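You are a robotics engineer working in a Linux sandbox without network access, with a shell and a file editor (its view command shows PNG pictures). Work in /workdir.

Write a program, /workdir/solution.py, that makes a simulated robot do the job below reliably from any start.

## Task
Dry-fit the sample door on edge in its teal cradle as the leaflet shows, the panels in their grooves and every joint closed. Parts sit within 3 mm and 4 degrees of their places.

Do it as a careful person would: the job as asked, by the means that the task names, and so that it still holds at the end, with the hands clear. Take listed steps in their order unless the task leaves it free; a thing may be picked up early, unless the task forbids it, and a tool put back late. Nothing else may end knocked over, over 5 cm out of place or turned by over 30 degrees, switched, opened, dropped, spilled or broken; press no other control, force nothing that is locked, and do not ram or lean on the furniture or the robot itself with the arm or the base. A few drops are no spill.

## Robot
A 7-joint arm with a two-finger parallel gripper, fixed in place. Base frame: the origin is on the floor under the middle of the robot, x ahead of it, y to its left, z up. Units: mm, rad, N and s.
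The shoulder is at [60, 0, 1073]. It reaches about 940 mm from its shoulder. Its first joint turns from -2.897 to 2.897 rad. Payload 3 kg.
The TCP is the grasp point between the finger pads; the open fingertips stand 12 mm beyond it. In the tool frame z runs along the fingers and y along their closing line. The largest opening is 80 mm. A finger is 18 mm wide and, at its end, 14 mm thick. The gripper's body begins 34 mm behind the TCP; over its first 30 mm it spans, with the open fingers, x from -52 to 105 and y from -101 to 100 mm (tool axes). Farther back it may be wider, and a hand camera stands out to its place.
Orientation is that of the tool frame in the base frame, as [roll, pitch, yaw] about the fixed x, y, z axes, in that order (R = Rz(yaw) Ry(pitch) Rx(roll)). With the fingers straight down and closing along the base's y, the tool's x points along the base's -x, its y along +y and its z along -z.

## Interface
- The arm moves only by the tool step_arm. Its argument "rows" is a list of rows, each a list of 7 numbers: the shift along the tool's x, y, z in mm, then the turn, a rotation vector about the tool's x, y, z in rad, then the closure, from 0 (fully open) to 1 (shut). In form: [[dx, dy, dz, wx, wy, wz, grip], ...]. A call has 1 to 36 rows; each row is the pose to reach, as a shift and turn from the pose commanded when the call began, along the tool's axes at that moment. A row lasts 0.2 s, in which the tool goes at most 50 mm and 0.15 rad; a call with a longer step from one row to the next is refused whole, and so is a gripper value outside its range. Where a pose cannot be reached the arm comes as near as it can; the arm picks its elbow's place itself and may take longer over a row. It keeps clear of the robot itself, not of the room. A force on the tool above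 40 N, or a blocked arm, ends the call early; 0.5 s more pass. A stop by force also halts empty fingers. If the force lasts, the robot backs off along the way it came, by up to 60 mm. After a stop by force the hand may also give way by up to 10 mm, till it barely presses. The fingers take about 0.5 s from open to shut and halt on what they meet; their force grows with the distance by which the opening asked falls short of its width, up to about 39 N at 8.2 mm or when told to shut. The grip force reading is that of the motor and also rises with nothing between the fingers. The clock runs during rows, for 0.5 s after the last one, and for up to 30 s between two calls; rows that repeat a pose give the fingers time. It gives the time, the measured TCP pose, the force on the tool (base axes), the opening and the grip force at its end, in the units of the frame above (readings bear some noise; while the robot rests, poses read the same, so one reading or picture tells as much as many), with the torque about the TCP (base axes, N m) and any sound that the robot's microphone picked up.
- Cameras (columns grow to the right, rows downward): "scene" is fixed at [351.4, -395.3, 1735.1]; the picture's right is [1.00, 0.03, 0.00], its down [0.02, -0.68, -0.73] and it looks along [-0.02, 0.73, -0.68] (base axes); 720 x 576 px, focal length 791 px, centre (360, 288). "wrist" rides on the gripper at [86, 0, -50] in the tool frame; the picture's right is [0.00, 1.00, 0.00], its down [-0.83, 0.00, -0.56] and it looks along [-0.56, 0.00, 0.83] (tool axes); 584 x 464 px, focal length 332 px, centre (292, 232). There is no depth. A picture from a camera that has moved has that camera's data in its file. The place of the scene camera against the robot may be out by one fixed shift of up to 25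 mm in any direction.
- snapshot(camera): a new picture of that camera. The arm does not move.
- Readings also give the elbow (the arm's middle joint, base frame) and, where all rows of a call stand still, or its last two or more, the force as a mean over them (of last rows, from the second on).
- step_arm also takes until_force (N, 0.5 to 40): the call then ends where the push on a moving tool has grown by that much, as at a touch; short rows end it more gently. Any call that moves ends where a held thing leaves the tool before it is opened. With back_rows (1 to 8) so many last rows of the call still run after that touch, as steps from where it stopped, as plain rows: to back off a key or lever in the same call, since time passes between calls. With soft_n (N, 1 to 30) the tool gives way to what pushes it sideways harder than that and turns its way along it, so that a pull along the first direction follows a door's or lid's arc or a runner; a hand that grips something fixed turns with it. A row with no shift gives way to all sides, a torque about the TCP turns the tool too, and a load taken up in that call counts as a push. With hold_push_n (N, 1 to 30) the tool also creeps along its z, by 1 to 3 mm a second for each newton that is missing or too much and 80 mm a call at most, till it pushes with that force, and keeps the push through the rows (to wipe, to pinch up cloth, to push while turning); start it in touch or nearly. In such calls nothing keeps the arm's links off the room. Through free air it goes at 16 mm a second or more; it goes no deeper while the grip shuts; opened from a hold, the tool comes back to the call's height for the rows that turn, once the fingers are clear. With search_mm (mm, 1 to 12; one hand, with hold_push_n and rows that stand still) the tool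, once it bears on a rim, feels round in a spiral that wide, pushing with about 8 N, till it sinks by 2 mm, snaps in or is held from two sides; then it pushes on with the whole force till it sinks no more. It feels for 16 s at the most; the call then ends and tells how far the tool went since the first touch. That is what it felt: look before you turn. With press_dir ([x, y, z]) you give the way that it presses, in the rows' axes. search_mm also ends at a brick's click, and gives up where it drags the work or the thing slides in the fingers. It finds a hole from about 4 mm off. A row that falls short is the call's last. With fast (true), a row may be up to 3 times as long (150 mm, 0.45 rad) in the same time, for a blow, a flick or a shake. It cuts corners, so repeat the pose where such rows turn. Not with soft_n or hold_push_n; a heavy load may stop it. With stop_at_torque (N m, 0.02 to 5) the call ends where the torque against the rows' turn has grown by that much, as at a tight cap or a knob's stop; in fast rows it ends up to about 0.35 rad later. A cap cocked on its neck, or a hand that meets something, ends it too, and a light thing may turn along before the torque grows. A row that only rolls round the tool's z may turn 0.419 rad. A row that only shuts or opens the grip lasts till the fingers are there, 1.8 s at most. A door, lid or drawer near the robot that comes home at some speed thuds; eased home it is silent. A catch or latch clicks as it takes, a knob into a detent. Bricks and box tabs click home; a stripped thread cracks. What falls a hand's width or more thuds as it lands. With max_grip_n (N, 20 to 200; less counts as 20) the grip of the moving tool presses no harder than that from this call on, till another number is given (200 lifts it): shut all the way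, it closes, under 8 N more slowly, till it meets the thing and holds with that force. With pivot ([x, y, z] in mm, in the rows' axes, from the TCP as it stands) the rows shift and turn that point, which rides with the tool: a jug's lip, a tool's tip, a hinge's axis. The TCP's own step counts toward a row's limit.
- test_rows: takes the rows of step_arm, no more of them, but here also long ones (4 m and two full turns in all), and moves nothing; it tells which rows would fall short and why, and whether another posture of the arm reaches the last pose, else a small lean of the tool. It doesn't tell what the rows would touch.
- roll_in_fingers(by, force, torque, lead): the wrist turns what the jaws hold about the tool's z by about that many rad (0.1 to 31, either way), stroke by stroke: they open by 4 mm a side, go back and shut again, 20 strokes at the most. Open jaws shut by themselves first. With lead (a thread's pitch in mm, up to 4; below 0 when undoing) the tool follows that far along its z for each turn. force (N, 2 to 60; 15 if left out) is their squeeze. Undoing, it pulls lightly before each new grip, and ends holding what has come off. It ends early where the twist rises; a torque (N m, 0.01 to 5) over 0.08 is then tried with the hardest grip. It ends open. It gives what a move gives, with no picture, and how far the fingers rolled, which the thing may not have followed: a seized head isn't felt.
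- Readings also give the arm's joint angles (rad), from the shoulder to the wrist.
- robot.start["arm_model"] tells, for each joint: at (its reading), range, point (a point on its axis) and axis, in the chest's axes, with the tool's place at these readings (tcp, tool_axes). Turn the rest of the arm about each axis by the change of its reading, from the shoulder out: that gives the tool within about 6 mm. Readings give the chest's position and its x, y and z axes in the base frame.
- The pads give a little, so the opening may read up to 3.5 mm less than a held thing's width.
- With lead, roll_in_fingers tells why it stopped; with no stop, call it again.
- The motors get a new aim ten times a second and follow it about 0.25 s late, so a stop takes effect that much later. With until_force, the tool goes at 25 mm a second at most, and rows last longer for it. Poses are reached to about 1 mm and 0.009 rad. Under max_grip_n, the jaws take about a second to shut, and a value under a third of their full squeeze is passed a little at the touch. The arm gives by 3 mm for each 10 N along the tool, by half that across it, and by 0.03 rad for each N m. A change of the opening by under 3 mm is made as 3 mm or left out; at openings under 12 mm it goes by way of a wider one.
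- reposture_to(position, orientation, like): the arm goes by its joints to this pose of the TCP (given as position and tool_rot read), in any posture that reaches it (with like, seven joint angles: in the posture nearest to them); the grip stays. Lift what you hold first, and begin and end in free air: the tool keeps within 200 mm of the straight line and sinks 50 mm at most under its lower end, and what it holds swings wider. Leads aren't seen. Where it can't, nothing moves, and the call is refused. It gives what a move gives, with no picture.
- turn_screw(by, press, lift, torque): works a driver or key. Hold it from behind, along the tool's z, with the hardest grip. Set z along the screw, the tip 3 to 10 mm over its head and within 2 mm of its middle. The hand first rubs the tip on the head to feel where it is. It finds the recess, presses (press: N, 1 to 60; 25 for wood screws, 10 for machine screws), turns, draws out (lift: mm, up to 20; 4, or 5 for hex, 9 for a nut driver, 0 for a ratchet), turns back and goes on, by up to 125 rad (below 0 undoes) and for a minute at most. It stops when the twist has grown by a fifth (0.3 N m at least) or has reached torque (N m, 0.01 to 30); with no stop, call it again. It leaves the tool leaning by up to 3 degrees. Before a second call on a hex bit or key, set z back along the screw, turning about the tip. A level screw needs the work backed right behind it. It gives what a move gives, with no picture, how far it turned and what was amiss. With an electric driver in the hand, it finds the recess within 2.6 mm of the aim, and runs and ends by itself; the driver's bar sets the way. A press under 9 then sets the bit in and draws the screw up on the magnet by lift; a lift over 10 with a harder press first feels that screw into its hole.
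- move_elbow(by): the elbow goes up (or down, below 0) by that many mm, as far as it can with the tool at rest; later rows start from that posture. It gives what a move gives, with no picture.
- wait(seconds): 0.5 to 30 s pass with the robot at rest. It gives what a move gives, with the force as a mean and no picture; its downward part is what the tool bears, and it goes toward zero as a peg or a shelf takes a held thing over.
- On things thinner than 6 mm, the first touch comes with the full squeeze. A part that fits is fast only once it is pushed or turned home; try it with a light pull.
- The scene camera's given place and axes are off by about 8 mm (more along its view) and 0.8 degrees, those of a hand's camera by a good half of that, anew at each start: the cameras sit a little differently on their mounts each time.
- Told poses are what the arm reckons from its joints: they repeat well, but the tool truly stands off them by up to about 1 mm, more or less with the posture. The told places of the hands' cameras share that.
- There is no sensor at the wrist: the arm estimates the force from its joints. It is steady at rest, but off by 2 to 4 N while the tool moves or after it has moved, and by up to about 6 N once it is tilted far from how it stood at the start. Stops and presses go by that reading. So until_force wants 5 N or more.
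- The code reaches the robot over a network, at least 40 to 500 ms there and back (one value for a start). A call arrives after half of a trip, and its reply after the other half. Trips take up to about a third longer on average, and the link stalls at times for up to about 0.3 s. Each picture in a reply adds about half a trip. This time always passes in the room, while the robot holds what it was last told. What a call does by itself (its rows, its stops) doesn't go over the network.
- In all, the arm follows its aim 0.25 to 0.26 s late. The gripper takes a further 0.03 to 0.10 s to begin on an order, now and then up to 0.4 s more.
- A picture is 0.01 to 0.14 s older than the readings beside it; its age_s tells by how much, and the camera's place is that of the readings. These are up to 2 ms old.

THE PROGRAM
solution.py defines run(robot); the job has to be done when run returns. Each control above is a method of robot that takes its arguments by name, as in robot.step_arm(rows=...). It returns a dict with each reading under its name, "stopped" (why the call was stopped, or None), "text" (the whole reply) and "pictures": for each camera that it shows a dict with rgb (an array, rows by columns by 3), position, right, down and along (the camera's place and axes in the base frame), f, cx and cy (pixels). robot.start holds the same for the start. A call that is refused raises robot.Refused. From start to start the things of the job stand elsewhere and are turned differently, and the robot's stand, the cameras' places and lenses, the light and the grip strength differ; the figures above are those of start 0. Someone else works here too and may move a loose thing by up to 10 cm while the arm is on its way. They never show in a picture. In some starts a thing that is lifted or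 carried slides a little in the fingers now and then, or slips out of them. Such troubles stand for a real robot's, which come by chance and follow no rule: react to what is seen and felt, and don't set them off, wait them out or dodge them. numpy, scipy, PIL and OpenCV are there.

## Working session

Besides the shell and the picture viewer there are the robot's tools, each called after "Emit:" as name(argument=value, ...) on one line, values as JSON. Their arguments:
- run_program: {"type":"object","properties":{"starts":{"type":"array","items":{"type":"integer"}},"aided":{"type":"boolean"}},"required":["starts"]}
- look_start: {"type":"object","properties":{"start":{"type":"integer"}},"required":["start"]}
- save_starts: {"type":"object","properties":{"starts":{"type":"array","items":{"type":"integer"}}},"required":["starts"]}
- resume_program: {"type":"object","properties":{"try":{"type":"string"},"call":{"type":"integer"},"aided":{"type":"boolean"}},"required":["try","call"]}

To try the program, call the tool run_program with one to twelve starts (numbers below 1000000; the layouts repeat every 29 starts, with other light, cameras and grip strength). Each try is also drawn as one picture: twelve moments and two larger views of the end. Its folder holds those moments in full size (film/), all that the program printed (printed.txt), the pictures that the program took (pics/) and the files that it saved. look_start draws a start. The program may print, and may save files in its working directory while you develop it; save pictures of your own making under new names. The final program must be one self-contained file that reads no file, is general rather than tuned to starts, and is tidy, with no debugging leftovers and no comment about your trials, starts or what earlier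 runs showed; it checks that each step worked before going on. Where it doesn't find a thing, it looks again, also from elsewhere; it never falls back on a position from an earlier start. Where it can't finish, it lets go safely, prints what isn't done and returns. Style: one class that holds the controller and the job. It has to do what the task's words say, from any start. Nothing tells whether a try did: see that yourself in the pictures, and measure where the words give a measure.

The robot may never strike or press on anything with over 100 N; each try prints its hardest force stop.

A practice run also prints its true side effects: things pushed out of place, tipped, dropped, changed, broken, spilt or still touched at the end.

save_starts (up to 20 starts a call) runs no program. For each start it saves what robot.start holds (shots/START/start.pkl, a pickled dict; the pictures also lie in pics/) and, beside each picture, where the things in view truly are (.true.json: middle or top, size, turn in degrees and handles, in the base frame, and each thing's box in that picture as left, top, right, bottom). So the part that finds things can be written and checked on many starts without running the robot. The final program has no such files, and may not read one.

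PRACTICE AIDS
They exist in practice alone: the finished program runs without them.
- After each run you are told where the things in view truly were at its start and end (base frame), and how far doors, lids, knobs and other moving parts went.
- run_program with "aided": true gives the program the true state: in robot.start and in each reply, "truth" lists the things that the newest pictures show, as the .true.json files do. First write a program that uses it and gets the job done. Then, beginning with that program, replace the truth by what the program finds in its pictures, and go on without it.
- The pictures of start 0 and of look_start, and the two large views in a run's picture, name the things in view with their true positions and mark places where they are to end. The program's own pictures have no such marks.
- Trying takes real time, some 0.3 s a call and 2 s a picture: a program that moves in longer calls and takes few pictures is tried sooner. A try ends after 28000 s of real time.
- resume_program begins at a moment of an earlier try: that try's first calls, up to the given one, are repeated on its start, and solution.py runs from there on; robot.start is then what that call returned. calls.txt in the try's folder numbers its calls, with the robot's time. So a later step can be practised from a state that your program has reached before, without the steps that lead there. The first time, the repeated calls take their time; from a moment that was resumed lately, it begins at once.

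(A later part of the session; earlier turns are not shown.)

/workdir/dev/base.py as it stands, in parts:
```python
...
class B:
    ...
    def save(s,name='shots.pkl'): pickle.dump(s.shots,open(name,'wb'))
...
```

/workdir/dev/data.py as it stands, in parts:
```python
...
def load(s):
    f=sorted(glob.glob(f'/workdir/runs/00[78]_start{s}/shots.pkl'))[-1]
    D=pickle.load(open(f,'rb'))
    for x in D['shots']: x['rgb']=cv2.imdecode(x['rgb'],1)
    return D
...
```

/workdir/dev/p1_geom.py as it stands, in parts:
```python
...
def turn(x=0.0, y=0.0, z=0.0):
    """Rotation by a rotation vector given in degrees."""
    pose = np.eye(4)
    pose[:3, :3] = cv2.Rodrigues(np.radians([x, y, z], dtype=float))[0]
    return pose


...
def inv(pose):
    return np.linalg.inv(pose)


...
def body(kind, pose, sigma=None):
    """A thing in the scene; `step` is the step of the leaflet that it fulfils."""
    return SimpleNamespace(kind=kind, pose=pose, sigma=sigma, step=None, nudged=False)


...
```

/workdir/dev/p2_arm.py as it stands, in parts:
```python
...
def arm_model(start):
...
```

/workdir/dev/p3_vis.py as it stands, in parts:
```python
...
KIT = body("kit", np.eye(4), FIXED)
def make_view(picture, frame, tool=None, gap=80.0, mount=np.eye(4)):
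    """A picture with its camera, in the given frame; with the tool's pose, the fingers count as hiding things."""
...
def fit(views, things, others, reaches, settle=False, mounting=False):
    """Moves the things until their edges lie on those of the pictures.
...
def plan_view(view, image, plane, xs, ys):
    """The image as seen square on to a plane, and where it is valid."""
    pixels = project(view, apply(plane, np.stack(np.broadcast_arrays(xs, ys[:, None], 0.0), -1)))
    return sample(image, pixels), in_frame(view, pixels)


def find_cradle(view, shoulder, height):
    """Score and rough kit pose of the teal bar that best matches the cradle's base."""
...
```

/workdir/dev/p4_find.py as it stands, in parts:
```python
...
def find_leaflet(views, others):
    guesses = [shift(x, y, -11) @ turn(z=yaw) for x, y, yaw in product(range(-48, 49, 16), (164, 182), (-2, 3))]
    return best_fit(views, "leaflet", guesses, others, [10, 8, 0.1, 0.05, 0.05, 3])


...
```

```bash
cd /workdir/dev; sed -n 1,380p p6_job.py
```

```text
# ---------------------------------------------------------------- the job

TABLE = body("table", np.eye(4))
BOARD_BELOW_SHOULDER = 341.0
SWING_HEIGHT = 100.0
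MOST_MOVES = 50
MOST_REPEATS = 6        # how often the same thing may go wrong
SURVEY = [([0, -30, 0], 430, -90, 0), ([-300, -30, 0], 420, -90, 5), ([-300, -60, 0], 400, 150, 30),
          ([-60, -60, 0], 400, 150, 30), ([230, -50, 30], 420, 180, 15)]
SEARCH = [([300, -30, 0], 420, -90, 5), ([0, 90, 0], 380, 180, 25), ([-120, 90, 0], 380, 0, 25),
          ([0, -150, 0], 380, -90, 0), ([-450, 40, 0], 420, -90, 0)]
STILE_SPOTS = [(216, 95), (-230, 105), (200, -135), (-200, -135), (0, -135), (260, -135), (-260, -135)]
RAIL_SPOTS = [(x, -118) for x in (0, 90, -90, 180, 45, -45, 135, -150, 250, -210, 320, -280)]
END_SPOTS = [(-230, -125), (230, -125), (0, -120), (-380, -125), (380, -125), (-360, 110), (-110, -120), (110, -120), (230, 110)]
FRONT = ([0, 0, 115], 300, -90, -25)
LEAFLET = [SimpleNamespace(name=name, kind=kind, pose=pose) for name, kind, pose in (
    ("bottom stile", "bottom stile", shift(z=STILE_TOP - 22.5)),
    ("left end rail", "end rail", shift(-137.5, 0, MIDDLE)),
    ("left panel", "panel", shift(-68.75, 0, MIDDLE - 0.5)),
    ("mid rail", "mid rail", shift(z=MIDDLE)),
    ("right end rail", "end rail", shift(137.5, 0, MIDDLE) @ turn(z=180)),
    ("right panel", "panel", shift(68.75, 0, MIDDLE - 0.5)),
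    ("top stile", "top stile", shift(z=MIDDLE + 77.5)))]
FINISHED = [body(step.kind, shift(0, y, 3) @ step.pose) for step in LEAFLET[:-1] for y in (-4, 4)]


def camera_pose(target, distance, heading, tilt):
    """The tool's pose from which the hand camera looks at the target."""
    return (shift(*target) @ turn(z=heading) @ turn(y=-tilt) @ turn(x=180)
            @ shift(0.561 * distance - 86, 0, 50 - 0.828 * distance))


def in_door(part):
    x, y, z = part.pose[:3, 3]
    return upright(part) and abs(y) < 0.1 * z + 3 and abs(x) < 150


def fallen(part):
    """Whether a stile is not on edge the right way up, or a panel stands in no slot."""
    if part.kind != "panel":
        return "stile" in part.kind and not upright(part)
    in_stand = any((np.abs(part.pose[:3, 3] - [x, y, 64.5]) < [50, 6, 6]).all() for x, y in PANEL_STANDS)
    return not (in_door(part) or upright(part) and in_stand)


def in_place(part, step):
    """Whether a part sits home; one that is only just put in has to be closer than one that was passed before."""
    limit = 2.6 if part.kind == "panel" else 2.3 if part.step is step else 1.6
    offsets = [apart(part.pose, pose) for pose in same_poses(step.kind, step.pose)]
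    return part.kind == step.kind and any(distance < limit and angle < 2.5 for distance, angle in offsets)


def lift_to_clear(kind, pose, others):
    """How far a part has to be above this pose to be free of everything."""
    lifts = np.arange(0, 200, 2.0)
    gaps = clearance([shift(z=z) @ pose for z in lifts], boxes_of([body(kind, np.eye(4))]), boxes_of(others))
    return lifts[gaps < 3].max(initial=0) + 3


def stays_up(start, end):
    """Whether a part that is dragged like this stays on the board, or on the table if it lies there."""
    on_board = [(np.abs(pose[:2, 3]) < limit).all() for pose, limit in ((start, [440, 160]), (end, [425, 145]))]
    return on_board[1] or not on_board[0] and end[1, 3] > -180


def cheapest(plans):
    return min(filter(None, plans), key=lambda plan: plan.cost, default=None)


class Mishap(Exception):
    """Something did not go as planned; the scene has to be looked over before going on."""


class DoorFitter:
    """Moves the arm, keeps track of the parts and works through the leaflet."""

    def __init__(self, robot):
        self.robot = robot
        self.arm = arm_model(robot.start)
        self.reading = robot.start
        self.frame = np.eye(4)      # the kit frame in the base frame
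        self.aim = self.tool        # the tool pose last commanded, in the base frame
        self.mount = np.eye(4)      # the hand camera's mounting error
        self.bias = np.eye(4)       # where the tool truly is, seen from its told pose
        self.closure = 0.0
        self.fixtures = [KIT, TABLE]
        self.parts = []
        self.held = None
        self.errand = None          # the plan by which the held part was taken
        self.gripped = None         # the held part's pose in the tool frame when the fingers shut
        self.in_hand = None         # the same as last measured
        self.misses = []            # tool poses at which a grip has failed

    # ------------------------------------------------------------ state

    @property
    def tool(self):
        """The tool's pose as the arm tells it."""
        pose = shift(*self.reading["position"])
        pose[:3, :3] = Rotation.from_euler("xyz", self.reading["tool_rot"]).as_matrix()
        return inv(self.frame) @ pose

    @property
    def joints(self):
        return np.array(self.reading["joint angles"])

    @property
    def gap(self):
        return self.reading["finger_gap"]

    def around(self, part=None):
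        """All known bodies but this one."""
        return [b for b in self.fixtures + self.parts if b is not part]

    def other_parts(self, part):
        return [other for other in self.parts if other is not part]

    def steps_left(self):
        return [step for step in LEAFLET if not any(part.step is step for part in self.parts)]

    def take_note(self, reply):
        self.reading = reply
        if self.held:
            self.held.pose = self.tool @ self.bias @ self.in_hand
            if self.gap < self.errand.grasp.width - 4:
                part, self.held = self.held, None
                part.pose = self.errand.start.pose
                raise Mishap(f"the {part.kind} slipped out of the fingers")

    # ------------------------------------------------------------ moving

    def glide(self, goal, pace=25.0, touch=None):
        """Moves the tool straight to the goal, `pace` mm a row; tells whether something stopped it."""
        while True:
            start = self.aim
            twist = to_twist(inv(start) @ self.frame @ goal)
            count = int(max(np.linalg.norm(twist[:3]) / pace, np.linalg.norm(twist[3:]) / 0.08)) + 1
            shares = np.arange(1, min(count, 36) + 1) / count
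            rows = [[*(twist * share).tolist(), self.closure] for share in shares]
            self.reading = self.robot.step_arm(rows=rows, **({"until_force": touch} if touch else {}))
            stopped, reached = bool(self.reading["stopped"]), self.frame @ self.tool
            gone = (inv(start) @ reached)[:3, 3] @ twist[:3] / max(twist[:3] @ twist[:3], 1.0)
            self.aim = start @ from_twist(twist * (np.clip(gone, 0, 1) if stopped else shares[-1]))
            if stopped and apart(self.aim, reached)[0] > 2:
                self.aim = reached
            self.take_note(self.reading)
            if stopped and "blocked" in self.reading["stopped"]:
                raise Mishap("the arm was blocked")
            if stopped or count <= 36:
                return stopped

    def move(self, goal, pace=25.0, touch=None):
        """Glides through what should be free air, and makes sure of getting there."""
        for _ in range(2):
            if self.glide(goal, pace, touch):
                raise Mishap(f"the arm was stopped: {self.reading['stopped']}")
            if apart(self.tool, goal)[0] < 3:
                return
            log("short", to_twist(inv(goal) @ self.tool), self.reading["force"])
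            self.aim = self.frame @ self.tool
        raise Mishap("the arm did not get where it was sent")

    def rise(self, height, pace=10.0):
        self.move(shift(z=height) @ inv(self.frame) @ self.aim, pace)

    def set_fingers(self, opening):
        closure = float(np.clip(1 - opening / 80, 0, 1))
        if closure != self.closure:
            self.closure = closure
            self.take_note(self.robot.step_arm(rows=[[0, 0, 0, 0, 0, 0, closure]] * 2))

    def follow(self, poses, joints):
        """Joint angles for poses close to the posture `joints`, or None if one is out of reach; a level hand needs more room."""
        solved, arrived = solve_joints(self.arm, self.frame @ np.array(poses), np.tile(joints, (len(poses), 1)), 24, 0.15)
        least = LEAST_ROOM * (3 if poses[0][2, 2] > -0.55 else 1)
        return solved if arrived.all() and joint_room(self.arm, solved).min() > least else None

    def has_room(self, tools, margin):
        """For each tool pose, whether the hand and what it holds keep this margin, even if that slides down in the fingers."""
        obstacles = boxes_of(self.around(self.held))
        room = hand_is_clear(tools, self.gap, obstacles, margin)
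        for slide in (0, 20) if self.held else ():
            room &= clearance(shift(z=-slide) @ tools @ self.in_hand, boxes_of([body(self.held.kind, np.eye(4))]), obstacles) > margin
        return room

    def headroom(self, pose):
        """How far the tool has to be above this pose to swing freely."""
        heights = max(0.0, SWING_HEIGHT - pose[2, 3]) + np.arange(0, 241, 20.0)
        return heights[self.has_room(np.array([shift(z=z) @ pose for z in heights]), 25).argmax()]

    def swings_clear(self, start, end):
        """Whether the joints can turn evenly from one posture to the other; the arm won't if the tool sinks far."""
        path = np.linspace(start, end, 10 + int(25 * np.abs(end - start).max()))
        tools = forward(self.arm, path)[0]
        return (tools[:, 2, 3].min() > tools[[0, -1], 2, 3].min() - 30 and self.has_room(inv(self.frame) @ tools, 20).all()
                and link_clearance(self.arm, path, self.frame, boxes_of(self.around(self.held))).min() > 12)

    def find_way(self, start, end):
        """A short and clear way between two postures, if any, that keeps low and over the board."""
        shoulder = apply(inv(self.frame), self.arm.points[0])
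        even = np.linspace(start, end, 9)
        tools = inv(self.frame) @ forward(self.arm, even)[0]
        curve, line = tools[:, :3, 3], np.linspace(tools[0, :3, 3], tools[-1, :3, 3], 9)
        hub = [shoulder[0] / 2, -60, shoulder[2] + 150]
        places = [curve + share * (hub - curve) * [0.3, 0.3, 1] for share in (0.15, 0.4, 0.7, 1)]
        places += [line + [0, y, z] for y, z in ((0, 15), (0, 60), (0, 120), (-60, 40))]
        poses = np.tile(tools, (len(places), 1, 1))
        poses[:, :3, 3] = np.concatenate(places)
        stops = solve_joints(self.arm, self.frame @ poses, np.tile(even, (len(places), 1)), 16, 0.1)[0]
        stops = np.vstack([start, end, np.clip(stops, self.arm.low + LEAST_ROOM, self.arm.high - LEAST_ROOM)])
        _, y, z = apply(inv(self.frame), forward(self.arm, (stops[:, None] + stops).reshape(-1, 7) / 2)[0][:, :3, 3]).T
        risks = (np.maximum(z - 150, 0) + 2 * np.maximum(-150 - y, 0)).reshape(len(stops), -1)
        risks = risks / 2 + (risks.diagonal() + risks.diagonal()[:, None]) / 4
        lengths = (0.3 + np.linalg.norm(stops[:, None] - stops, axis=2)) * (1 + risks / (100 if self.held else 500))
        while True:
            onward, way = dijkstra(lengths, indices=1, return_predecessors=True)[1], [0]
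            if onward[0] < 0:
                return None
            while way[-1] != 1:
                way.append(onward[way[-1]])
            blocked = next(((a, b) for a, b in zip(way, way[1:]) if not self.swings_clear(stops[a], stops[b])), None)
            if blocked is None:
                return stops[way[1:]]
            lengths[blocked] = lengths[blocked[::-1]] = 0

    def swing(self, joints, splits=3):
        """Goes to a posture by the joints; if that is refused, in parts, and the shortest of those straight."""
        pose = forward(self.arm, joints[None])[0][0]
        try:
            self.reading = self.robot.reposture_to(
                position=pose[:3, 3].tolist(), like=joints.tolist(),
                orientation=Rotation.from_matrix(pose[:3, :3]).as_euler("xyz").tolist())
        except self.robot.Refused:
            if splits:
                self.swing((self.joints + joints) / 2, splits - 1)
                self.swing(joints, splits - 1)
            else:
                self.move(inv(self.frame) @ pose)
            return
        astray = self.reading["stopped"] or apart(pose, self.frame @ self.tool)[0] > 3
        self.aim = self.frame @ self.tool if astray else pose
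        self.take_note(self.reading)
        if self.reading["stopped"]:
            raise Mishap(f"the arm was stopped: {self.reading['stopped']}")

    def travel(self, goal, joints):
        """Goes to a pose with the given posture: straight up out of tight places, across, and straight down."""
        for extra in (0, 70, 140):
            up, down = self.headroom(self.tool) + extra / 3, self.headroom(goal) + extra
            if up > 1:
                self.rise(up, 25)
            end = solve_joints(self.arm, self.frame @ shift(z=down) @ goal, joints[None], 24, 0.15 * bool(down))[0][0]
            way = self.find_way(self.joints, end)
            if way is not None:
                break
        else:
            raise Mishap("no clear way was found")
        self.bias = np.eye(4)
        for stop in way:
            for between in np.linspace(self.joints, stop, 2 + int(np.abs(stop - self.joints)[:6].max() / 1.7))[1:]:
                self.swing(between)
        if apart(inv(self.frame) @ self.aim, goal)[0] > 0.5:
            self.move(goal)

    def posture_for(self, poses, obstacles):
        """Joint angles for the last of these tool poses, if the arm can go straight from there to the others."""
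        for joints in postures(self.arm, self.frame @ poses[0], self.joints)[:4]:
            path = self.follow(poses, joints)
            if path is not None and link_clearance(self.arm, path, self.frame, obstacles).min() > 3:
                return path[-1]
        return None

    # ------------------------------------------------------------ looking

    def look(self):
        """A picture from the hand, lined up with the kit and with the bottom stile once that is fitted."""
        view = make_view(self.robot.snapshot(camera="wrist")["pictures"]["wrist"], self.frame, self.tool, self.gap, self.mount)
        fit([view], [body("kit", np.eye(4), FIXED)], self.fixtures[2:] + self.parts, [5, 3, 2, 1.5], settle=True)
        self.bias = inv(view.tool) @ true_tool(view)
        return view

    def go_to_look(self, target, distance, heading, tilt):
        obstacles = boxes_of(self.around(self.held))
        for turned, tilted in product((0, 25, -25, 50, -50), (0, 12, -12)):
            pose = camera_pose(target, distance, heading + turned, tilt + tilted)
            joints = self.posture_for([pose], obstacles)
            if joints is not None and hand_is_clear(pose, 80, obstacles, 15)[0]:
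                self.travel(pose, joints)
                return True
        return False

    def glimpse_kit(self):
        """The kit's rough place and the leaflet from the scene camera; the arm moves aside if it hides the cradle."""
        shoulder, picture = self.arm.points[0], self.robot.start["pictures"]["scene"]
        for aside in (-0.5, 1.0, -0.5):
            scene = make_view(picture, np.eye(4))
            score, rough = find_cradle(scene, shoulder, shoulder[2] - BOARD_BELOW_SHOULDER)
            if score > 0.3:
                kit = body("kit", rough, [20, 20, 15, 1, 1, 3])
                fit([scene], [kit], [], [12, 9, 7, 5, 3, 2, 1.5])
                scene.camera = inv(kit.pose) @ scene.camera
                self.frame, self.fixtures = rough, [KIT, TABLE, find_leaflet([scene], [KIT])]
                return
            self.rise(max(0.0, shoulder[2] + 100 - self.aim[2, 3]), 25)
            self.swing(self.joints + [aside, 0, 0, 0, 0, 0, 0])
            picture = self.robot.snapshot(camera="scene")["pictures"]["scene"]
        raise Mishap("the cradle is not to be seen")

    def find_kit(self):
        """Sets the kit frame and the hand camera's mounting from a round of pictures, and finds the parts in them."""
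        self.glimpse_kit()
        shots = [(self.robot.snapshot(camera="wrist")["pictures"]["wrist"], self.frame @ self.tool)
                 for spot in SURVEY if self.go_to_look(*spot)]
        if not shots:
            raise Mishap("the kit is out of reach")
        mount = mount_from_pads([make_view(picture, np.eye(4), tool) for picture, tool in shots])
        views = [make_view(picture, np.eye(4), tool, 80, mount) for picture, tool in shots]
        rough = find_cradle(views[0], self.arm.points[0], self.frame[2, 3])[1]
        kit = body("kit", rough, [20, 20, 10, 0.01, 0.01, 3])
        fit(views[:1], [kit], [], [10, 7, 5, 3])
        fit(views, [kit], [], [12, 9, 6])
        fit(views, [kit], [], [6, 5, 4, 3, 2, 1.5, 1.5], settle=True, mounting=True)
        log("kit", edge_support(views, kit, []), to_twist(views[0].mount), self.fixtures[2])
        if edge_support(views, kit, [])[0] < 0.45:
            raise Mishap("the cradle could not be measured")
        self.frame, self.mount = kit.pose, views[0].mount
        for view in views:
            view.told, view.tool, view.camera = (inv(self.frame) @ p for p in (view.told, view.tool, view.camera))
        self.take_stock(views)

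    def take_stock(self, views):
        """Finds the parts outside the door anew, looking from further places while some are missing."""
        fitted = [part for part in self.parts if in_door(part)]
        last_seen = [part for part in self.parts if not in_door(part)]
        found = find_parts(views, fitted, last_seen, 0.55)
        if len(fitted + found) < len(LEAFLET):
            views, found = views + [self.look() for spot in SEARCH if self.go_to_look(*spot)], []
            for least in (0.6, 0.52, 0.45):
                found += find_parts(views, fitted + found, last_seen, least, anywhere=True)
        refine(views, found, fitted)
        name_parts(views, found, fitted)
        self.parts = fitted + found
        log("stock", self.parts)

    def survey(self):
        """Looks the whole board over."""
        self.inspect()
        self.take_stock([self.look() for spot in SURVEY if self.go_to_look(*spot)])
        if any(in_door(part) and not part.step for part in self.parts):
            self.inspect()

    def neighbours(self, part):
        """The bodies that may hide this part."""
        return [b for b in self.around(part) if b is not TABLE]

    def check_hold(self):
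        """Measures how the part sits in the fingers."""
        view = self.look()
        self.held.pose = true_tool(view) @ self.gripped
        found = fit_in_hand(view, self.held, self.errand.grasp, self.neighbours(self.held))
        log("hold", found.kind, found.support, to_twist(inv(true_tool(view)) @ found.pose @ inv(self.gripped)), found.pose[:3, 3])
        if found.support > 0.4:
            self.in_hand = inv(true_tool(view)) @ found.pose
        self.held.pose = true_tool(view) @ self.in_hand

    def inspect(self):
        """Measures the door's parts from the front, forgetting those that have gone; tells whether all were as thought."""
        self.set_fingers(80)
        self.go_to_look(*FRONT)
        view, expected = self.look(), [part.kind for part in self.parts]
        fitted = [part for part in self.parts if in_door(part)]
        for part in fitted:
            height = next(step.pose[2, 3] for step in LEAFLET if step.kind == part.kind)
            part.pose = shift(part.pose[0, 3], 0, height) @ turn(z=180 * (part.pose[0, 0] < 0))
        for part in sorted(fitted, key=lambda part: -part.pose[2, 3]):
            closed = any(other is not part and abs(other.pose[2, 3] - LEAFLET[-1].pose[2, 3]) < 1.5 for other in fitted)
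            found = fit_in_door(view, part, self.neighbours(part), 0.35 if closed else 0.55)
            part.pose = found.pose
            if found.support < 0.35:
```

```bash
cd /workdir/dev; sed -n 381,760p p6_job.py; cat tail.py
```

```text
                self.parts = self.other_parts(part)
            elif "rail" in part.kind and all(other.kind != "top stile" for other in fitted):
                rename_rail(view, part, self.neighbours(part))
            part.step = next((step for step in LEAFLET if in_place(part, step)), None)
            log("inspect", part.kind, found.support, found.pose[:3, 3], np.degrees(np.arccos(min(1, found.pose[2, 2]))), bool(part.step))
        return expected == [part.kind for part in self.parts]

    # ------------------------------------------------------------ picking and placing

    def plan(self, part, grasps, targets=None, extra=(), for_later=False):
        """The cheapest grasp that works where the part is and at one of the target poses, or None.

        `for_later` asks for a target from which the part is easy to take again.
        """
        others = self.around(part) + list(extra)
        obstacles, places = boxes_of(others), np.array([part.pose, *(targets or [])])
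        lift = cache(lambda i: max(HOVER, lift_to_clear(part.kind, places[i], others) + 35))
        reachable, awkward = {}, {}

        def access(i, hold, opening, grips):
            tool = places[i] @ hold
            way = way_out(tool, opening, obstacles, boxes_of([body(part.kind, places[i])]) if grips else None)
            if way is None:
                return None
            key = (*np.round(tool[:3, :3].ravel() * 20), *np.round(tool[:3, 3] / 10), way[2] == 1)
            if key not in reachable:
                offsets = [(0, 0, 0), HOVER * way, (0, 0, lift(i) / 2), (0, 0, lift(i))]
                reachable[key] = self.posture_for([shift(*offset) @ tool for offset in offsets], obstacles)
            return None if reachable[key] is None else SimpleNamespace(pose=places[i], joints=reachable[key], way=way)

        def cost(grasp):
            return grasp.cost + 2 * sum(max(apart(miss, part.pose @ grasp.pose)) < 8 for miss in self.misses)

        for grasp in sorted((grasp for grasp in grasps if points_down(part.pose @ grasp.pose)), key=cost):
            choices = [i for i in np.flatnonzero(points_down(places @ grasp.settled)) if i and not awkward.get(i)]
            start = (choices or targets is None) and access(0, grasp.pose, grasp.opening, grasp.width > 0)
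            if start and targets is None:
                return SimpleNamespace(part=part, grasp=grasp, cost=cost(grasp), start=start, end=None)
            for i in choices if start else []:
                end = access(i, grasp.settled, grasp.width + 14, True)
                if end and for_later and i not in awkward:
                    awkward[i] = not self.handy(part, places[i])
                if end and not awkward.get(i):
                    return SimpleNamespace(part=part, grasp=grasp, cost=cost(grasp), start=start, end=end)
        return None

    def hover(self, plan):
        """Goes close to a part, measures it from there and sets the fingers."""
        part, tool = plan.part, plan.part.pose @ plan.grasp.pose
        self.set_fingers(80)
        self.travel(shift(*HOVER * plan.start.way) @ tool, plan.start.joints)
        sigma, guesses = [0.2 if in_door(part) else 2, 2, 0.4, 1, 0.4, 2], [part.pose]
        if not upright(part):
            vertical = np.abs(part.pose[2, :3])
            sigma, guesses = np.r_[3 - 1.5 * vertical, 2 + vertical], [shift(*d * tool[:3, 1]) @ part.pose for d in (0, -7, 7)]
        found = best_fit([self.look()], part.kind, guesses, self.neighbours(part), sigma, (8, 6, 4, 3, 2, 1.5))
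        log("hover", part.kind, found.support, to_twist(inv(part.pose) @ found.pose), found.pose[:3, 3])
        self.misses.append(tool)
        if found.support < 0.4:
            raise Mishap(f"the {part.kind} is no longer where it was")
        part.pose = plan.start.pose = found.pose
        self.set_fingers(plan.grasp.opening)

    def grip(self, plan):
        part, grasp = plan.part, plan.grasp
        self.hover(plan)
        goal = part.pose @ grasp.pose @ inv(self.bias)
        self.move(shift(*35 * plan.start.way) @ goal)
        self.move(goal, 4, 10)
        self.set_fingers(0)
        log("gap", self.gap, self.reading["grip_force"], self.reading["force"])
        if not -3.5 < self.gap - grasp.width < 2 + 0.8 * apart(grasp.pose, grasp.settled)[1]:
            raise Mishap(f"the fingers missed the {part.kind}")

    def pick(self, plan):
        part, grasp = plan.part, plan.grasp
        log("pick", part.kind, grasp.cost, grasp.opening, part.pose[:3, 3], to_twist(grasp.pose), plan.end.pose[:3, 3], apart(grasp.pose, grasp.settled)[1])
        self.grip(plan)
        offset = to_twist(inv(self.tool @ self.bias) @ part.pose @ grasp.pose) * [1, 0, 1, 0, 1, 0]
        self.held, self.errand, part.step = part, plan, None
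        self.gripped = self.in_hand = from_twist(offset) @ inv(grasp.settled)
        self.held.pose = self.tool @ self.bias @ self.in_hand

    def tool_for(self, pose):
        """The told tool pose that brings the held part to this pose."""
        return pose @ inv(self.in_hand) @ inv(self.bias)

    def lift(self):
        """Lifts the held part free of everything, and makes sure that the pads lie flat on it."""
        self.rise(lift_to_clear(self.held.kind, self.held.pose, self.around(self.held)) + 35, 8)
        log("lifted", self.gap, self.reading["force"])
        if self.gap > self.errand.grasp.width + 2:
            raise Mishap(f"the {self.held.kind} is askew in the fingers")

    def lower(self, pose):
        """Lines the held part up over a pose and lowers it till it bears on something; gives the height that is left."""
        drop = self.held.pose[2, 3] - pose[2, 3]
        self.glide(self.tool_for(shift(z=drop) @ pose), 4, 12)
        self.glide(self.tool_for(shift(z=-7) @ pose), 2 if drop < 30 else 3.5, 10)
        log("lower", self.held.pose[:3, 3] - pose[:3, 3], self.reading["force"], bool(self.reading["stopped"]))
        return self.held.pose[2, 3] - pose[2, 3]

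    def seat(self, pose, entry):
        """Puts the held part down from `entry` mm above; at a groove or slot, it tries a little aside if it stops short.

        A part that stops short all the same, and not by a tenon's length, has shifted in the fingers.
        """
        self.glide(self.tool_for(shift(z=entry + 3) @ pose), 8, 12)
        self.check_hold()
        left, fitting = self.lower(pose), in_door(body(self.held.kind, pose))
        panel = self.held.kind == "panel"
        for x, y in ((0, 1.5), (0, -1.5), (2, 0), (-2, 0), (0, 3), (0, -3), (0, 0)):
            if left > (33 if panel and x else 3.5 if fitting else 22 if panel else np.inf):
                self.rise(12, 5)
                left = self.lower(shift(x, y) @ pose)
        if 7 < left < 11 and fitting:
            raise Mishap(f"the {self.held.kind} would not go in")
        if left > 33:
            raise Mishap(f"something is in the way of the {self.held.kind}")
        self.held.pose = pose

    def nudge(self, pose):
        """Rights the held part, shifts it along the groove and presses it down."""
        self.check_hold()
        self.glide(self.tool_for(shift(self.held.pose[0, 3] - pose[0, 3], 0, 1.5) @ pose), 2, 10)
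        self.lower(pose)

    def release(self, way):
        part, self.held = self.held, None
        top_up(part)
        self.set_fingers(self.errand.grasp.width + 14)
        self.move(shift(*HOVER * way) @ inv(self.frame) @ self.aim, 10)

    def place(self, site):
        """Brings the held part to a site from above and lets go."""
        entry = lift_to_clear(self.held.kind, site.pose, self.around(self.held))
        self.travel(shift(z=entry + 35) @ site.pose @ inv(self.in_hand), site.joints)
        self.check_hold()
        self.seat(site.pose, entry)
        self.release(site.way)

    def transfer(self, plan):
        self.pick(plan)
        self.lift()
        self.place(plan.end)
        self.misses.pop()

    def let_go(self):
        """Frees the hand after a mishap: what it holds goes back where it came from, or else straight down."""
        if not self.held:
            self.set_fingers(min(self.gap + 14, 80))
            self.rise(60)
            return
        try:
            self.lift()
            self.place(self.errand.start)
        except Mishap:
            if self.held:
                self.lower(shift(z=-self.held.pose[2, 3]) @ self.held.pose)
                self.release(-self.tool[:3, 2])

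    # ------------------------------------------------------------ parts that lie

    def plan_parking(self, stile):
        """Plans to put a stile on edge, the right way up, at a free spot."""
        spots = [shift(x, y, 22.5) @ turn(z=yaw + 180 * (stile.pose[0, 0] < 0)) for yaw in (0, 180) for x, y in STILE_SPOTS]
        return self.plan(stile, top_grasps(stile), spots, for_later=True)

    def plan_upending(self, stile):
        """Plans to stand a stile on its end, where the hand can take it by any side."""
        spots = [shift(x, y, 160) @ turn(z=yaw) @ turn(y=end) for (x, y), yaw, end in product(END_SPOTS, range(0, 360, 45), (90, -90))]
        return self.plan(stile, side_grasps(stile, (0, 25, -25), (64, 58), (0, -10, 10)), spots, for_later=True)

    def plan_rail(self, rail):
        """Plans to stand a rail in the groove: at its place if the fingers have room there, else beside it."""
        step = next(step for step in self.steps_left() + LEAFLET if step.kind == rail.kind)
        spots = [shift(x - step.pose[0, 3]) @ step.pose for x in (55 if step.kind == "mid rail" else step.pose[0, 3], 55, -55)]
        standing = [TABLE] + [part for part in self.parts if in_door(part) and part.kind != "bottom stile" and part is not rail]
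        spots = [spot for spot in spots if gap_between([body(rail.kind, spot)], standing) > 10][:1]
        grasps, plans = side_grasps(rail, (40, 30, 48, 20), (45, 50, 40, 55)), []
        for spot, facing in product(spots, (0, 180) if rail.kind == "end rail" else (0,)):
            plan = self.plan(rail, grasps, same_poses(rail.kind, spot @ turn(z=facing)))
            if plan:
                plan.cost += facing / 60
                plans.append(plan)
        return cheapest(plans)

    def plan_stand_up(self, part):
        """Plans the next move towards having a part upright where it is easy to take."""
        if part.kind == "panel":
            spots = [shift(x, y, 64.5) for x, y in PANEL_STANDS]
            spots = [spot for spot in spots if gap_between([body("panel", spot)], self.other_parts(part)) > 10]
            return self.plan(part, scoops(), [pose for spot in spots for pose in same_poses("panel", spot)])
        return self.plan_rail(part) if "rail" in part.kind else self.plan_parking(part) or self.plan_upending(part)

    def handy(self, part, pose):
        """Whether a part that is put down like this can be taken easily when its turn comes."""
        start, part.pose = part.pose, pose
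        if gap_between([part], self.other_parts(part)) < 25:
            plan = None
        elif upright(part):
            plan = self.plan(part, top_grasps(part), extra=FINISHED)
        else:
            plan = self.plan_stand_up(part)
        part.pose = start
        return plan is not None and plan.cost < 5

    def move_aside(self, part):
        """Moves a stile or a lying rail to a free spot; tells whether a way was found."""
        places = product(STILE_SPOTS, [90]) if "stile" in part.kind else product(RAIL_SPOTS, (0, 35, -35))
        spots = [shift(x, y, half[1]) @ turn(z=yaw) @ turn(x=-90) @ inv(frame)
                 for ((x, y), yaw), (frame, half) in product(places, upper_sides(part))]
        if "stile" in part.kind and upright(part):
            plan = self.plan_parking(part)
        else:
            plan = self.plan(part, moving_grasps(part), spots, for_later=True)
        if plan:
            self.transfer(plan)
        return bool(plan)

    def plan_drag(self, part, holds):
        """Plans to drag a part by one of these holds to a place nearby where it is easy to grip."""
        start, obstacles = part.pose, boxes_of(self.around(part))
        own = boxes_of([body(part.kind, np.eye(4))])
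        least = min(clearance(shift(z=3) @ start, own, obstacles)[0], 2.5) - 0.5
        plans = list(islice(filter(None, (self.plan(part, [hold]) for hold in sorted(holds, key=lambda hold: hold.cost))), 16))
        for moves in drag_moves(part) if plans and not self.plan(part, easy_grasps(part)) else []:
            way = moves @ start
            if not stays_up(start, way[-1]) or clearance(shift(z=3) @ way, own, obstacles).min() < least:
                continue
            part.pose = way[-1]
            worthwhile = self.plan(part, easy_grasps(part))
            part.pose = start
            for plan in plans if worthwhile else []:
                tools = np.array([*way, shift(*HOVER * plan.start.way) @ way[-1]]) @ plan.grasp.pose
                if hand_is_clear(tools, plan.grasp.opening, obstacles).all() and self.follow(tools, plan.start.joints) is not None:
                    plan.moves = moves[[len(moves) // 2, -1]]
                    return plan
        return None

    def press(self, plan):
        """Sets the fingertips on a part and presses lightly."""
        self.hover(plan)
        goal = plan.part.pose @ plan.grasp.pose
        self.move(shift(z=12) @ goal)
        if not self.glide(shift(z=-8) @ goal, 2, 7):
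            raise Mishap(f"the fingers missed the {plan.part.kind}")
        self.glide(shift(z=(self.tool - goal)[2, 3] - 4.5) @ goal, 2)

    def drag(self, plan):
        log("drag", plan.part.kind, plan.part.pose[:3, 3], (plan.moves[-1] @ plan.part.pose)[:3, 3], apart(np.eye(4), plan.moves[-1]), plan.grasp.opening, plan.grasp.cost, plan.grasp.width, to_twist(plan.grasp.pose))
        (self.grip if plan.grasp.width else self.press)(plan)
        tool = shift(z=1.5 * bool(plan.grasp.width)) @ inv(self.frame) @ self.aim
        if not any(self.glide(move @ tool, 4) for move in plan.moves):
            self.misses.pop()
        log("dragged", self.reading["force"], self.gap, self.reading["stopped"])
        plan.part.pose = plan.moves[-1] @ plan.part.pose
        self.set_fingers(plan.grasp.opening)
        self.move(shift(*HOVER * plan.start.way) @ inv(self.frame) @ self.aim, 10)
        self.survey()

    def fetch(self, parts):
        """Makes one of these parts easier to grip, by moving it or what is in its way; tells whether that could be done."""
        nearby = [p for p in self.parts if all(p is not part for part in parts) and gap_between([p], parts) < 60]
        free = [part for part in parts + nearby if part.kind != "panel" and not in_door(part)
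                and not self.covered(part) and (self.shut_in(part) or not self.handy(part, part.pose))]
        if any(self.move_aside(part) for part in free):
            return True
        for holds, part in product((end_grasps, fingertip_presses), free):
            plan = self.plan_drag(part, holds(part))
            if plan:
                self.drag(plan)
                return True
        return False

    def shut_in(self, part):
        """Whether a loose stile or rail is in the door's way, or the door would leave the arm no easy way to it."""
        if in_door(part) or part.kind == "panel":
            return False
        grasps = [grasp for grasp in moving_grasps(part) if grasp.cost < 7]
        return gap_between([part], FINISHED) < 0 or not self.plan(part, grasps, extra=FINISHED)

    def covered(self, part):
        others = [p for p in self.parts if p is not part and p.pose[2, 3] > part.pose[2, 3] + 3]
        return gap_between([body(part.kind, shift(z=12) @ part.pose)], others) < -3

    def stand_up(self, parts):
        """Stands one of these parts up, or else works towards that; tells whether anything could be done."""
        plan = cheapest(self.plan_stand_up(part) for part in parts if not self.covered(part))
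        if plan:
            self.transfer(plan)
            if plan.part.kind == "panel":
                self.survey()
        return bool(plan) or self.fetch(parts)

    # ------------------------------------------------------------ the steps

    def put_in(self, step, part):
        """Brings an upright part to its place from above, if it can be gripped; one that is nearly there first gets a nudge."""
        targets = sorted(same_poses(step.kind, step.pose), key=lambda pose: apart(pose, part.pose)[1])
        offset = np.abs(part.pose - step.pose)[:3, 3]
        part.nudged = not part.nudged and (offset < [7, 15, 3]).all() and apart(part.pose, targets[0])[1] < 10
        plan = self.plan(part, top_grasps(part), targets[:1] if part.nudged else targets)
        if plan and part.nudged:
            self.pick(plan)
            self.misses.pop()
            self.nudge(plan.end.pose)
            self.release(plan.end.way)
        elif plan:
            self.transfer(plan)
        return bool(plan)

    def advance(self, step):
        """Makes one move towards having this step done; what has fallen over is set up first, while the door is low."""
        if any(self.stand_up([part]) for part in filter(fallen, self.parts)):
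            return
        parts = [part for part in self.parts if part.kind == step.kind and not part.step]
        early = [part for part in self.parts if step is not LEAFLET[0] or gap_between([part], FINISHED) < 0]
        if step is not LEAFLET[-1] and any(self.shut_in(part) and self.fetch([part]) for part in early):
            return
        standing = sorted(filter(upright, parts), key=lambda part: apart(part.pose, step.pose)[0])
        lids = [part for part in self.parts if part.kind == "top stile" and in_door(part)]
        if lids and step is not LEAFLET[-1]:
            if not self.move_aside(lids[0]):
                raise Mishap("the top stile can't be taken off again")
        elif not parts:
            raise Mishap(f"no {step.kind} is to be seen")
        elif not (any(self.put_in(step, part) for part in standing) or self.stand_up(parts)):
            raise Mishap(f"no {step.kind} can be gripped")
        if not self.inspect():
            raise Mishap("a part of the door is not where it was put")

    def work(self):
        """Works through the leaflet; after a mishap it frees the hand and looks everything over before going on."""
        mishaps, upset = Counter(), False
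        for _ in range(MOST_MOVES):
            try:
                if upset:
                    self.let_go()
                if not self.parts:
                    self.find_kit()
                elif upset:
                    self.survey()
                upset = False
                if not self.steps_left() or max(mishaps.values(), default=0) >= MOST_REPEATS:
                    break
                log("STEP", self.steps_left()[0].name)
                self.advance(self.steps_left()[0])
            except (Mishap, self.robot.Refused) as mishap:
                print(f"Mishap: {mishap}.")
                log("MISHAP", mishap)
                mishaps[str(mishap)] += 1
                upset = True
        if upset:
            with suppress(Mishap, self.robot.Refused):
                self.let_go()
        left = ", ".join(step.name for step in self.steps_left())
        print(f"Not done: {left}." if left else "The door is dry-fitted.")
        log("END", left, mishaps.total())


def run(robot):
    DoorFitter(robot).work()


# ---- development only
import pickle, time, traceback
_T0 = time.time(); _N = [0]
def _fmt(a):
    if isinstance(a, SimpleNamespace): return a.kind[:3] + _fmt(a.pose[:3, 3].round()) + (f"{a.support:.2f}" if hasattr(a, "support") else "")
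    if isinstance(a, np.ndarray) and a.shape == (6,): a = a * [1, 1, 1, 57.3, 57.3, 57.3]
    if isinstance(a, (list, tuple, np.ndarray)): return "[" + " ".join(_fmt(x) for x in a) + "]"
    if isinstance(a, (float, np.floating)): return f"{a:.2f}".rstrip("0").rstrip(".") if abs(a) < 1 else f"{a:.1f}".rstrip("0").rstrip(".")
    return str(a)
_LOG = []
def log(*a):
    _LOG.append(f"{_N[0]} " + " ".join(_fmt(x) for x in a))
    if globals().get("VERBOSE"): print(_LOG[-1], flush=True)
class _Rec:
    def __init__(s, robot):
        s.robot, s.Refused, s.start, s.calls = robot, robot.Refused, robot.start, []
    def __getattr__(s, name):
        def call(**k):
            _N[0] += 1
            try: r = getattr(s.robot, name)(**k)
            except s.Refused as e:
                s.calls.append((name, k, str(e))); log("REFUSED", name, str(e)[:200]); raise
            c = dict(r)
            if c.get("pictures"): c["pictures"] = {n: dict(p, rgb=cv2.imencode(".png", p["rgb"])[1]) for n, p in c["pictures"].items()}
            s.calls.append((name, k, c)); return r
        return call
_run = run
_ch = DoorFitter.check_hold
def _check_hold(self):
    if DEV_SCENE: self.robot.snapshot(camera="scene")
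    return _ch(self)
DoorFitter.check_hold = _check_hold
DEV_SCENE = False
import copy, sys
_STATES = {}
def _state(f, where):
    return copy.deepcopy(dict(where=where, frame=f.frame, mount=f.mount, parts=f.parts, held=f.held, errand=f.errand, gripped=f.gripped, in_hand=f.in_hand,
                              leaflet=f.fixtures[2:], tool=f.tool, gap=f.gap, joints=f.joints, aim=f.aim, bias=f.bias, closure=f.closure))
_look = DoorFitter.look
def _looked(self):
    view = _look(self)
    _STATES[_N[0]] = dict(_state(self, sys._getframe(1).f_code.co_name), error=view.error)
    return view
DoorFitter.look = _looked
def run(robot):
    rec = _Rec(robot)
    try: _run(rec)
    except Exception: log(traceback.format_exc())
    finally:
        pickle.dump(dict(start=rec.start, calls=rec.calls, source=_SRC, states=_STATES), open("rec.pkl", "wb"))
        open("log.txt", "w").write("\n".join(_LOG) + "\n")
        print("calls", _N[0], "real", round(time.time() - _T0), "|", _LOG[-1][-150:])
```

```bash
cd /workdir; ls start0/pics; python - <<'P'
from PIL import Image
im=Image.open('start0/pics/000_scene.png'); print(im.size)
im.resize((1440,1152),Image.LANCZOS).save('v/m.png')
P
```

```text
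000_scene.json
000_scene.png
000_wrist.json
000_wrist.png
(720, 576)
```

View /workdir/v/m.png

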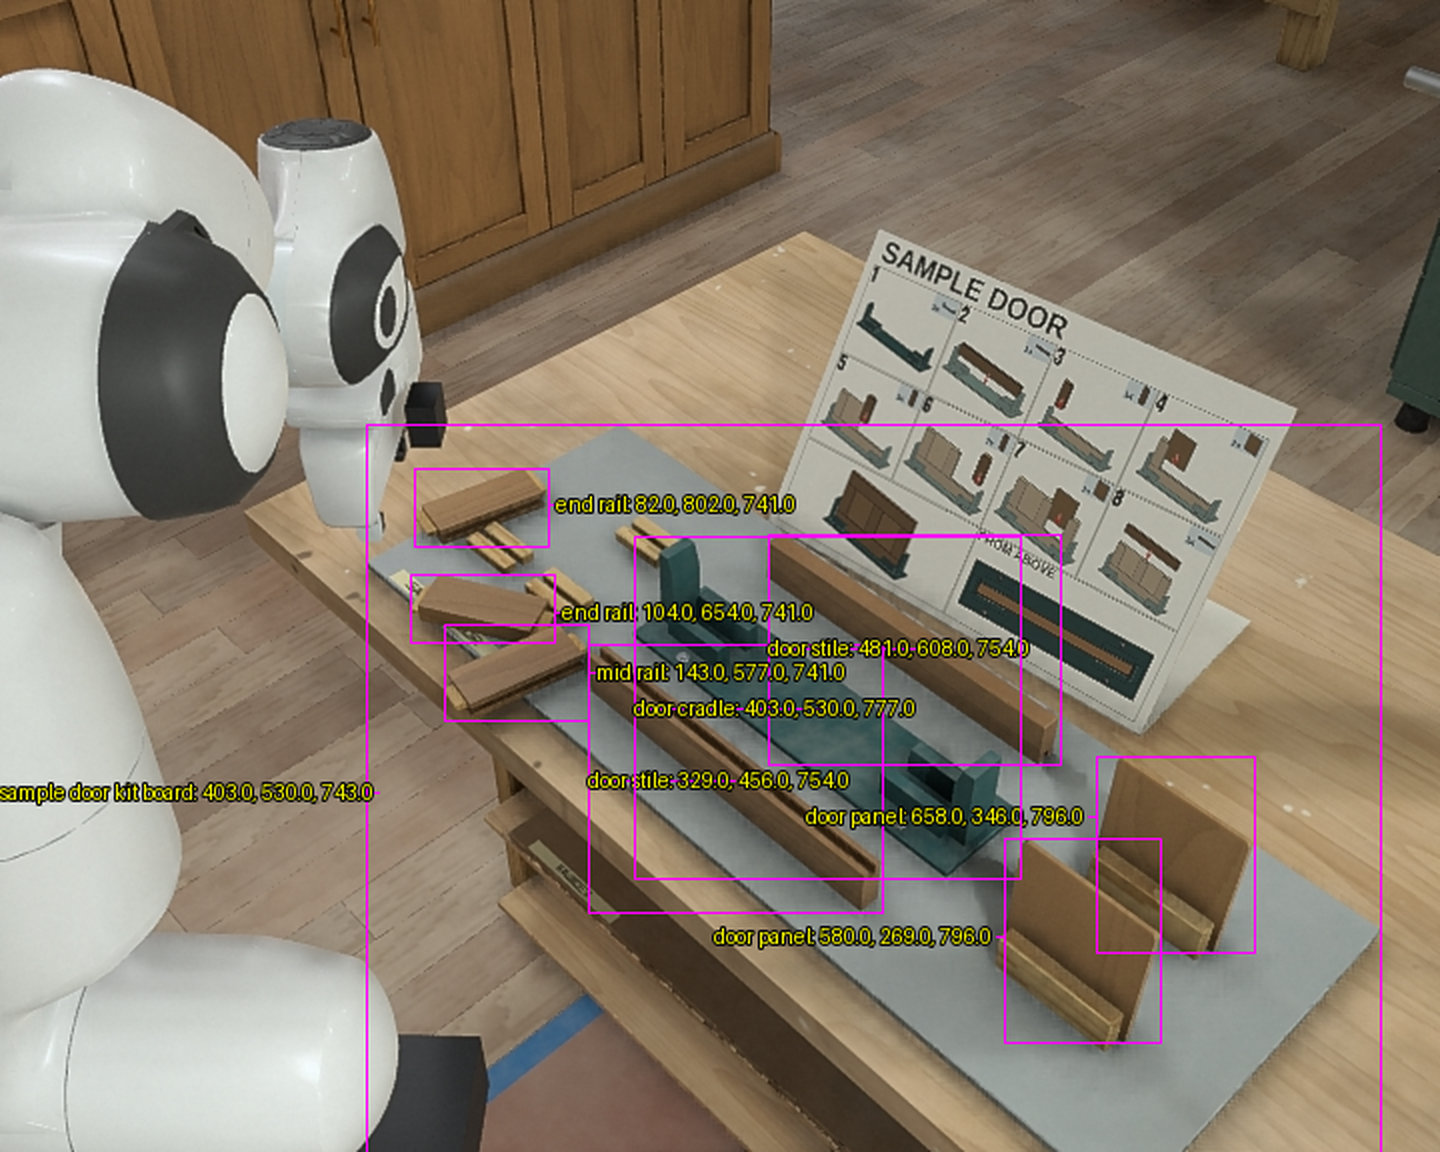

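```bash
cd /workdir/dev; cat > /tmp/leaf.py <<'P'
import glob,pickle,numpy as np,cv2
src=''.join(open(f).read() for f in sorted(glob.glob('p[1-6]_*.py')))
exec(src)
tiles=[]
for s in range(29):
    st=pickle.load(open(f'../shots/{s}/start.pkl','rb'))
    arm=arm_model(st); sh=arm.points[0]
    scene=make_view(st['pictures']['scene'],np.eye(4))
    score,rough=find_cradle(scene,sh,sh[2]-341)
    kit=body('kit',rough,[20,20,15,1,1,3]); fit([scene],[kit],[],[12,9,7,5,3,2,1.5])
    scene.camera=inv(kit.pose)@scene.camera
    lf=find_leaflet([scene],[KIT])
    plane=lf.pose@turn(x=60)
    im,_=plan_view(scene,st['pictures']['scene']['rgb'],plane,np.arange(-210,210,1.3),np.arange(305,60,-1.3))
    tiles.append(im)
tiles.append(np.zeros_like(tiles[0]))
m=np.vstack([np.hstack(tiles[i:i+5]) for i in range(0,30,5)])
cv2.imwrite('../v/m.png',m[...,::-1]); print(m.shape)
P
python /tmp/leaf.py
```

```text
(1134, 1620, 3)
```

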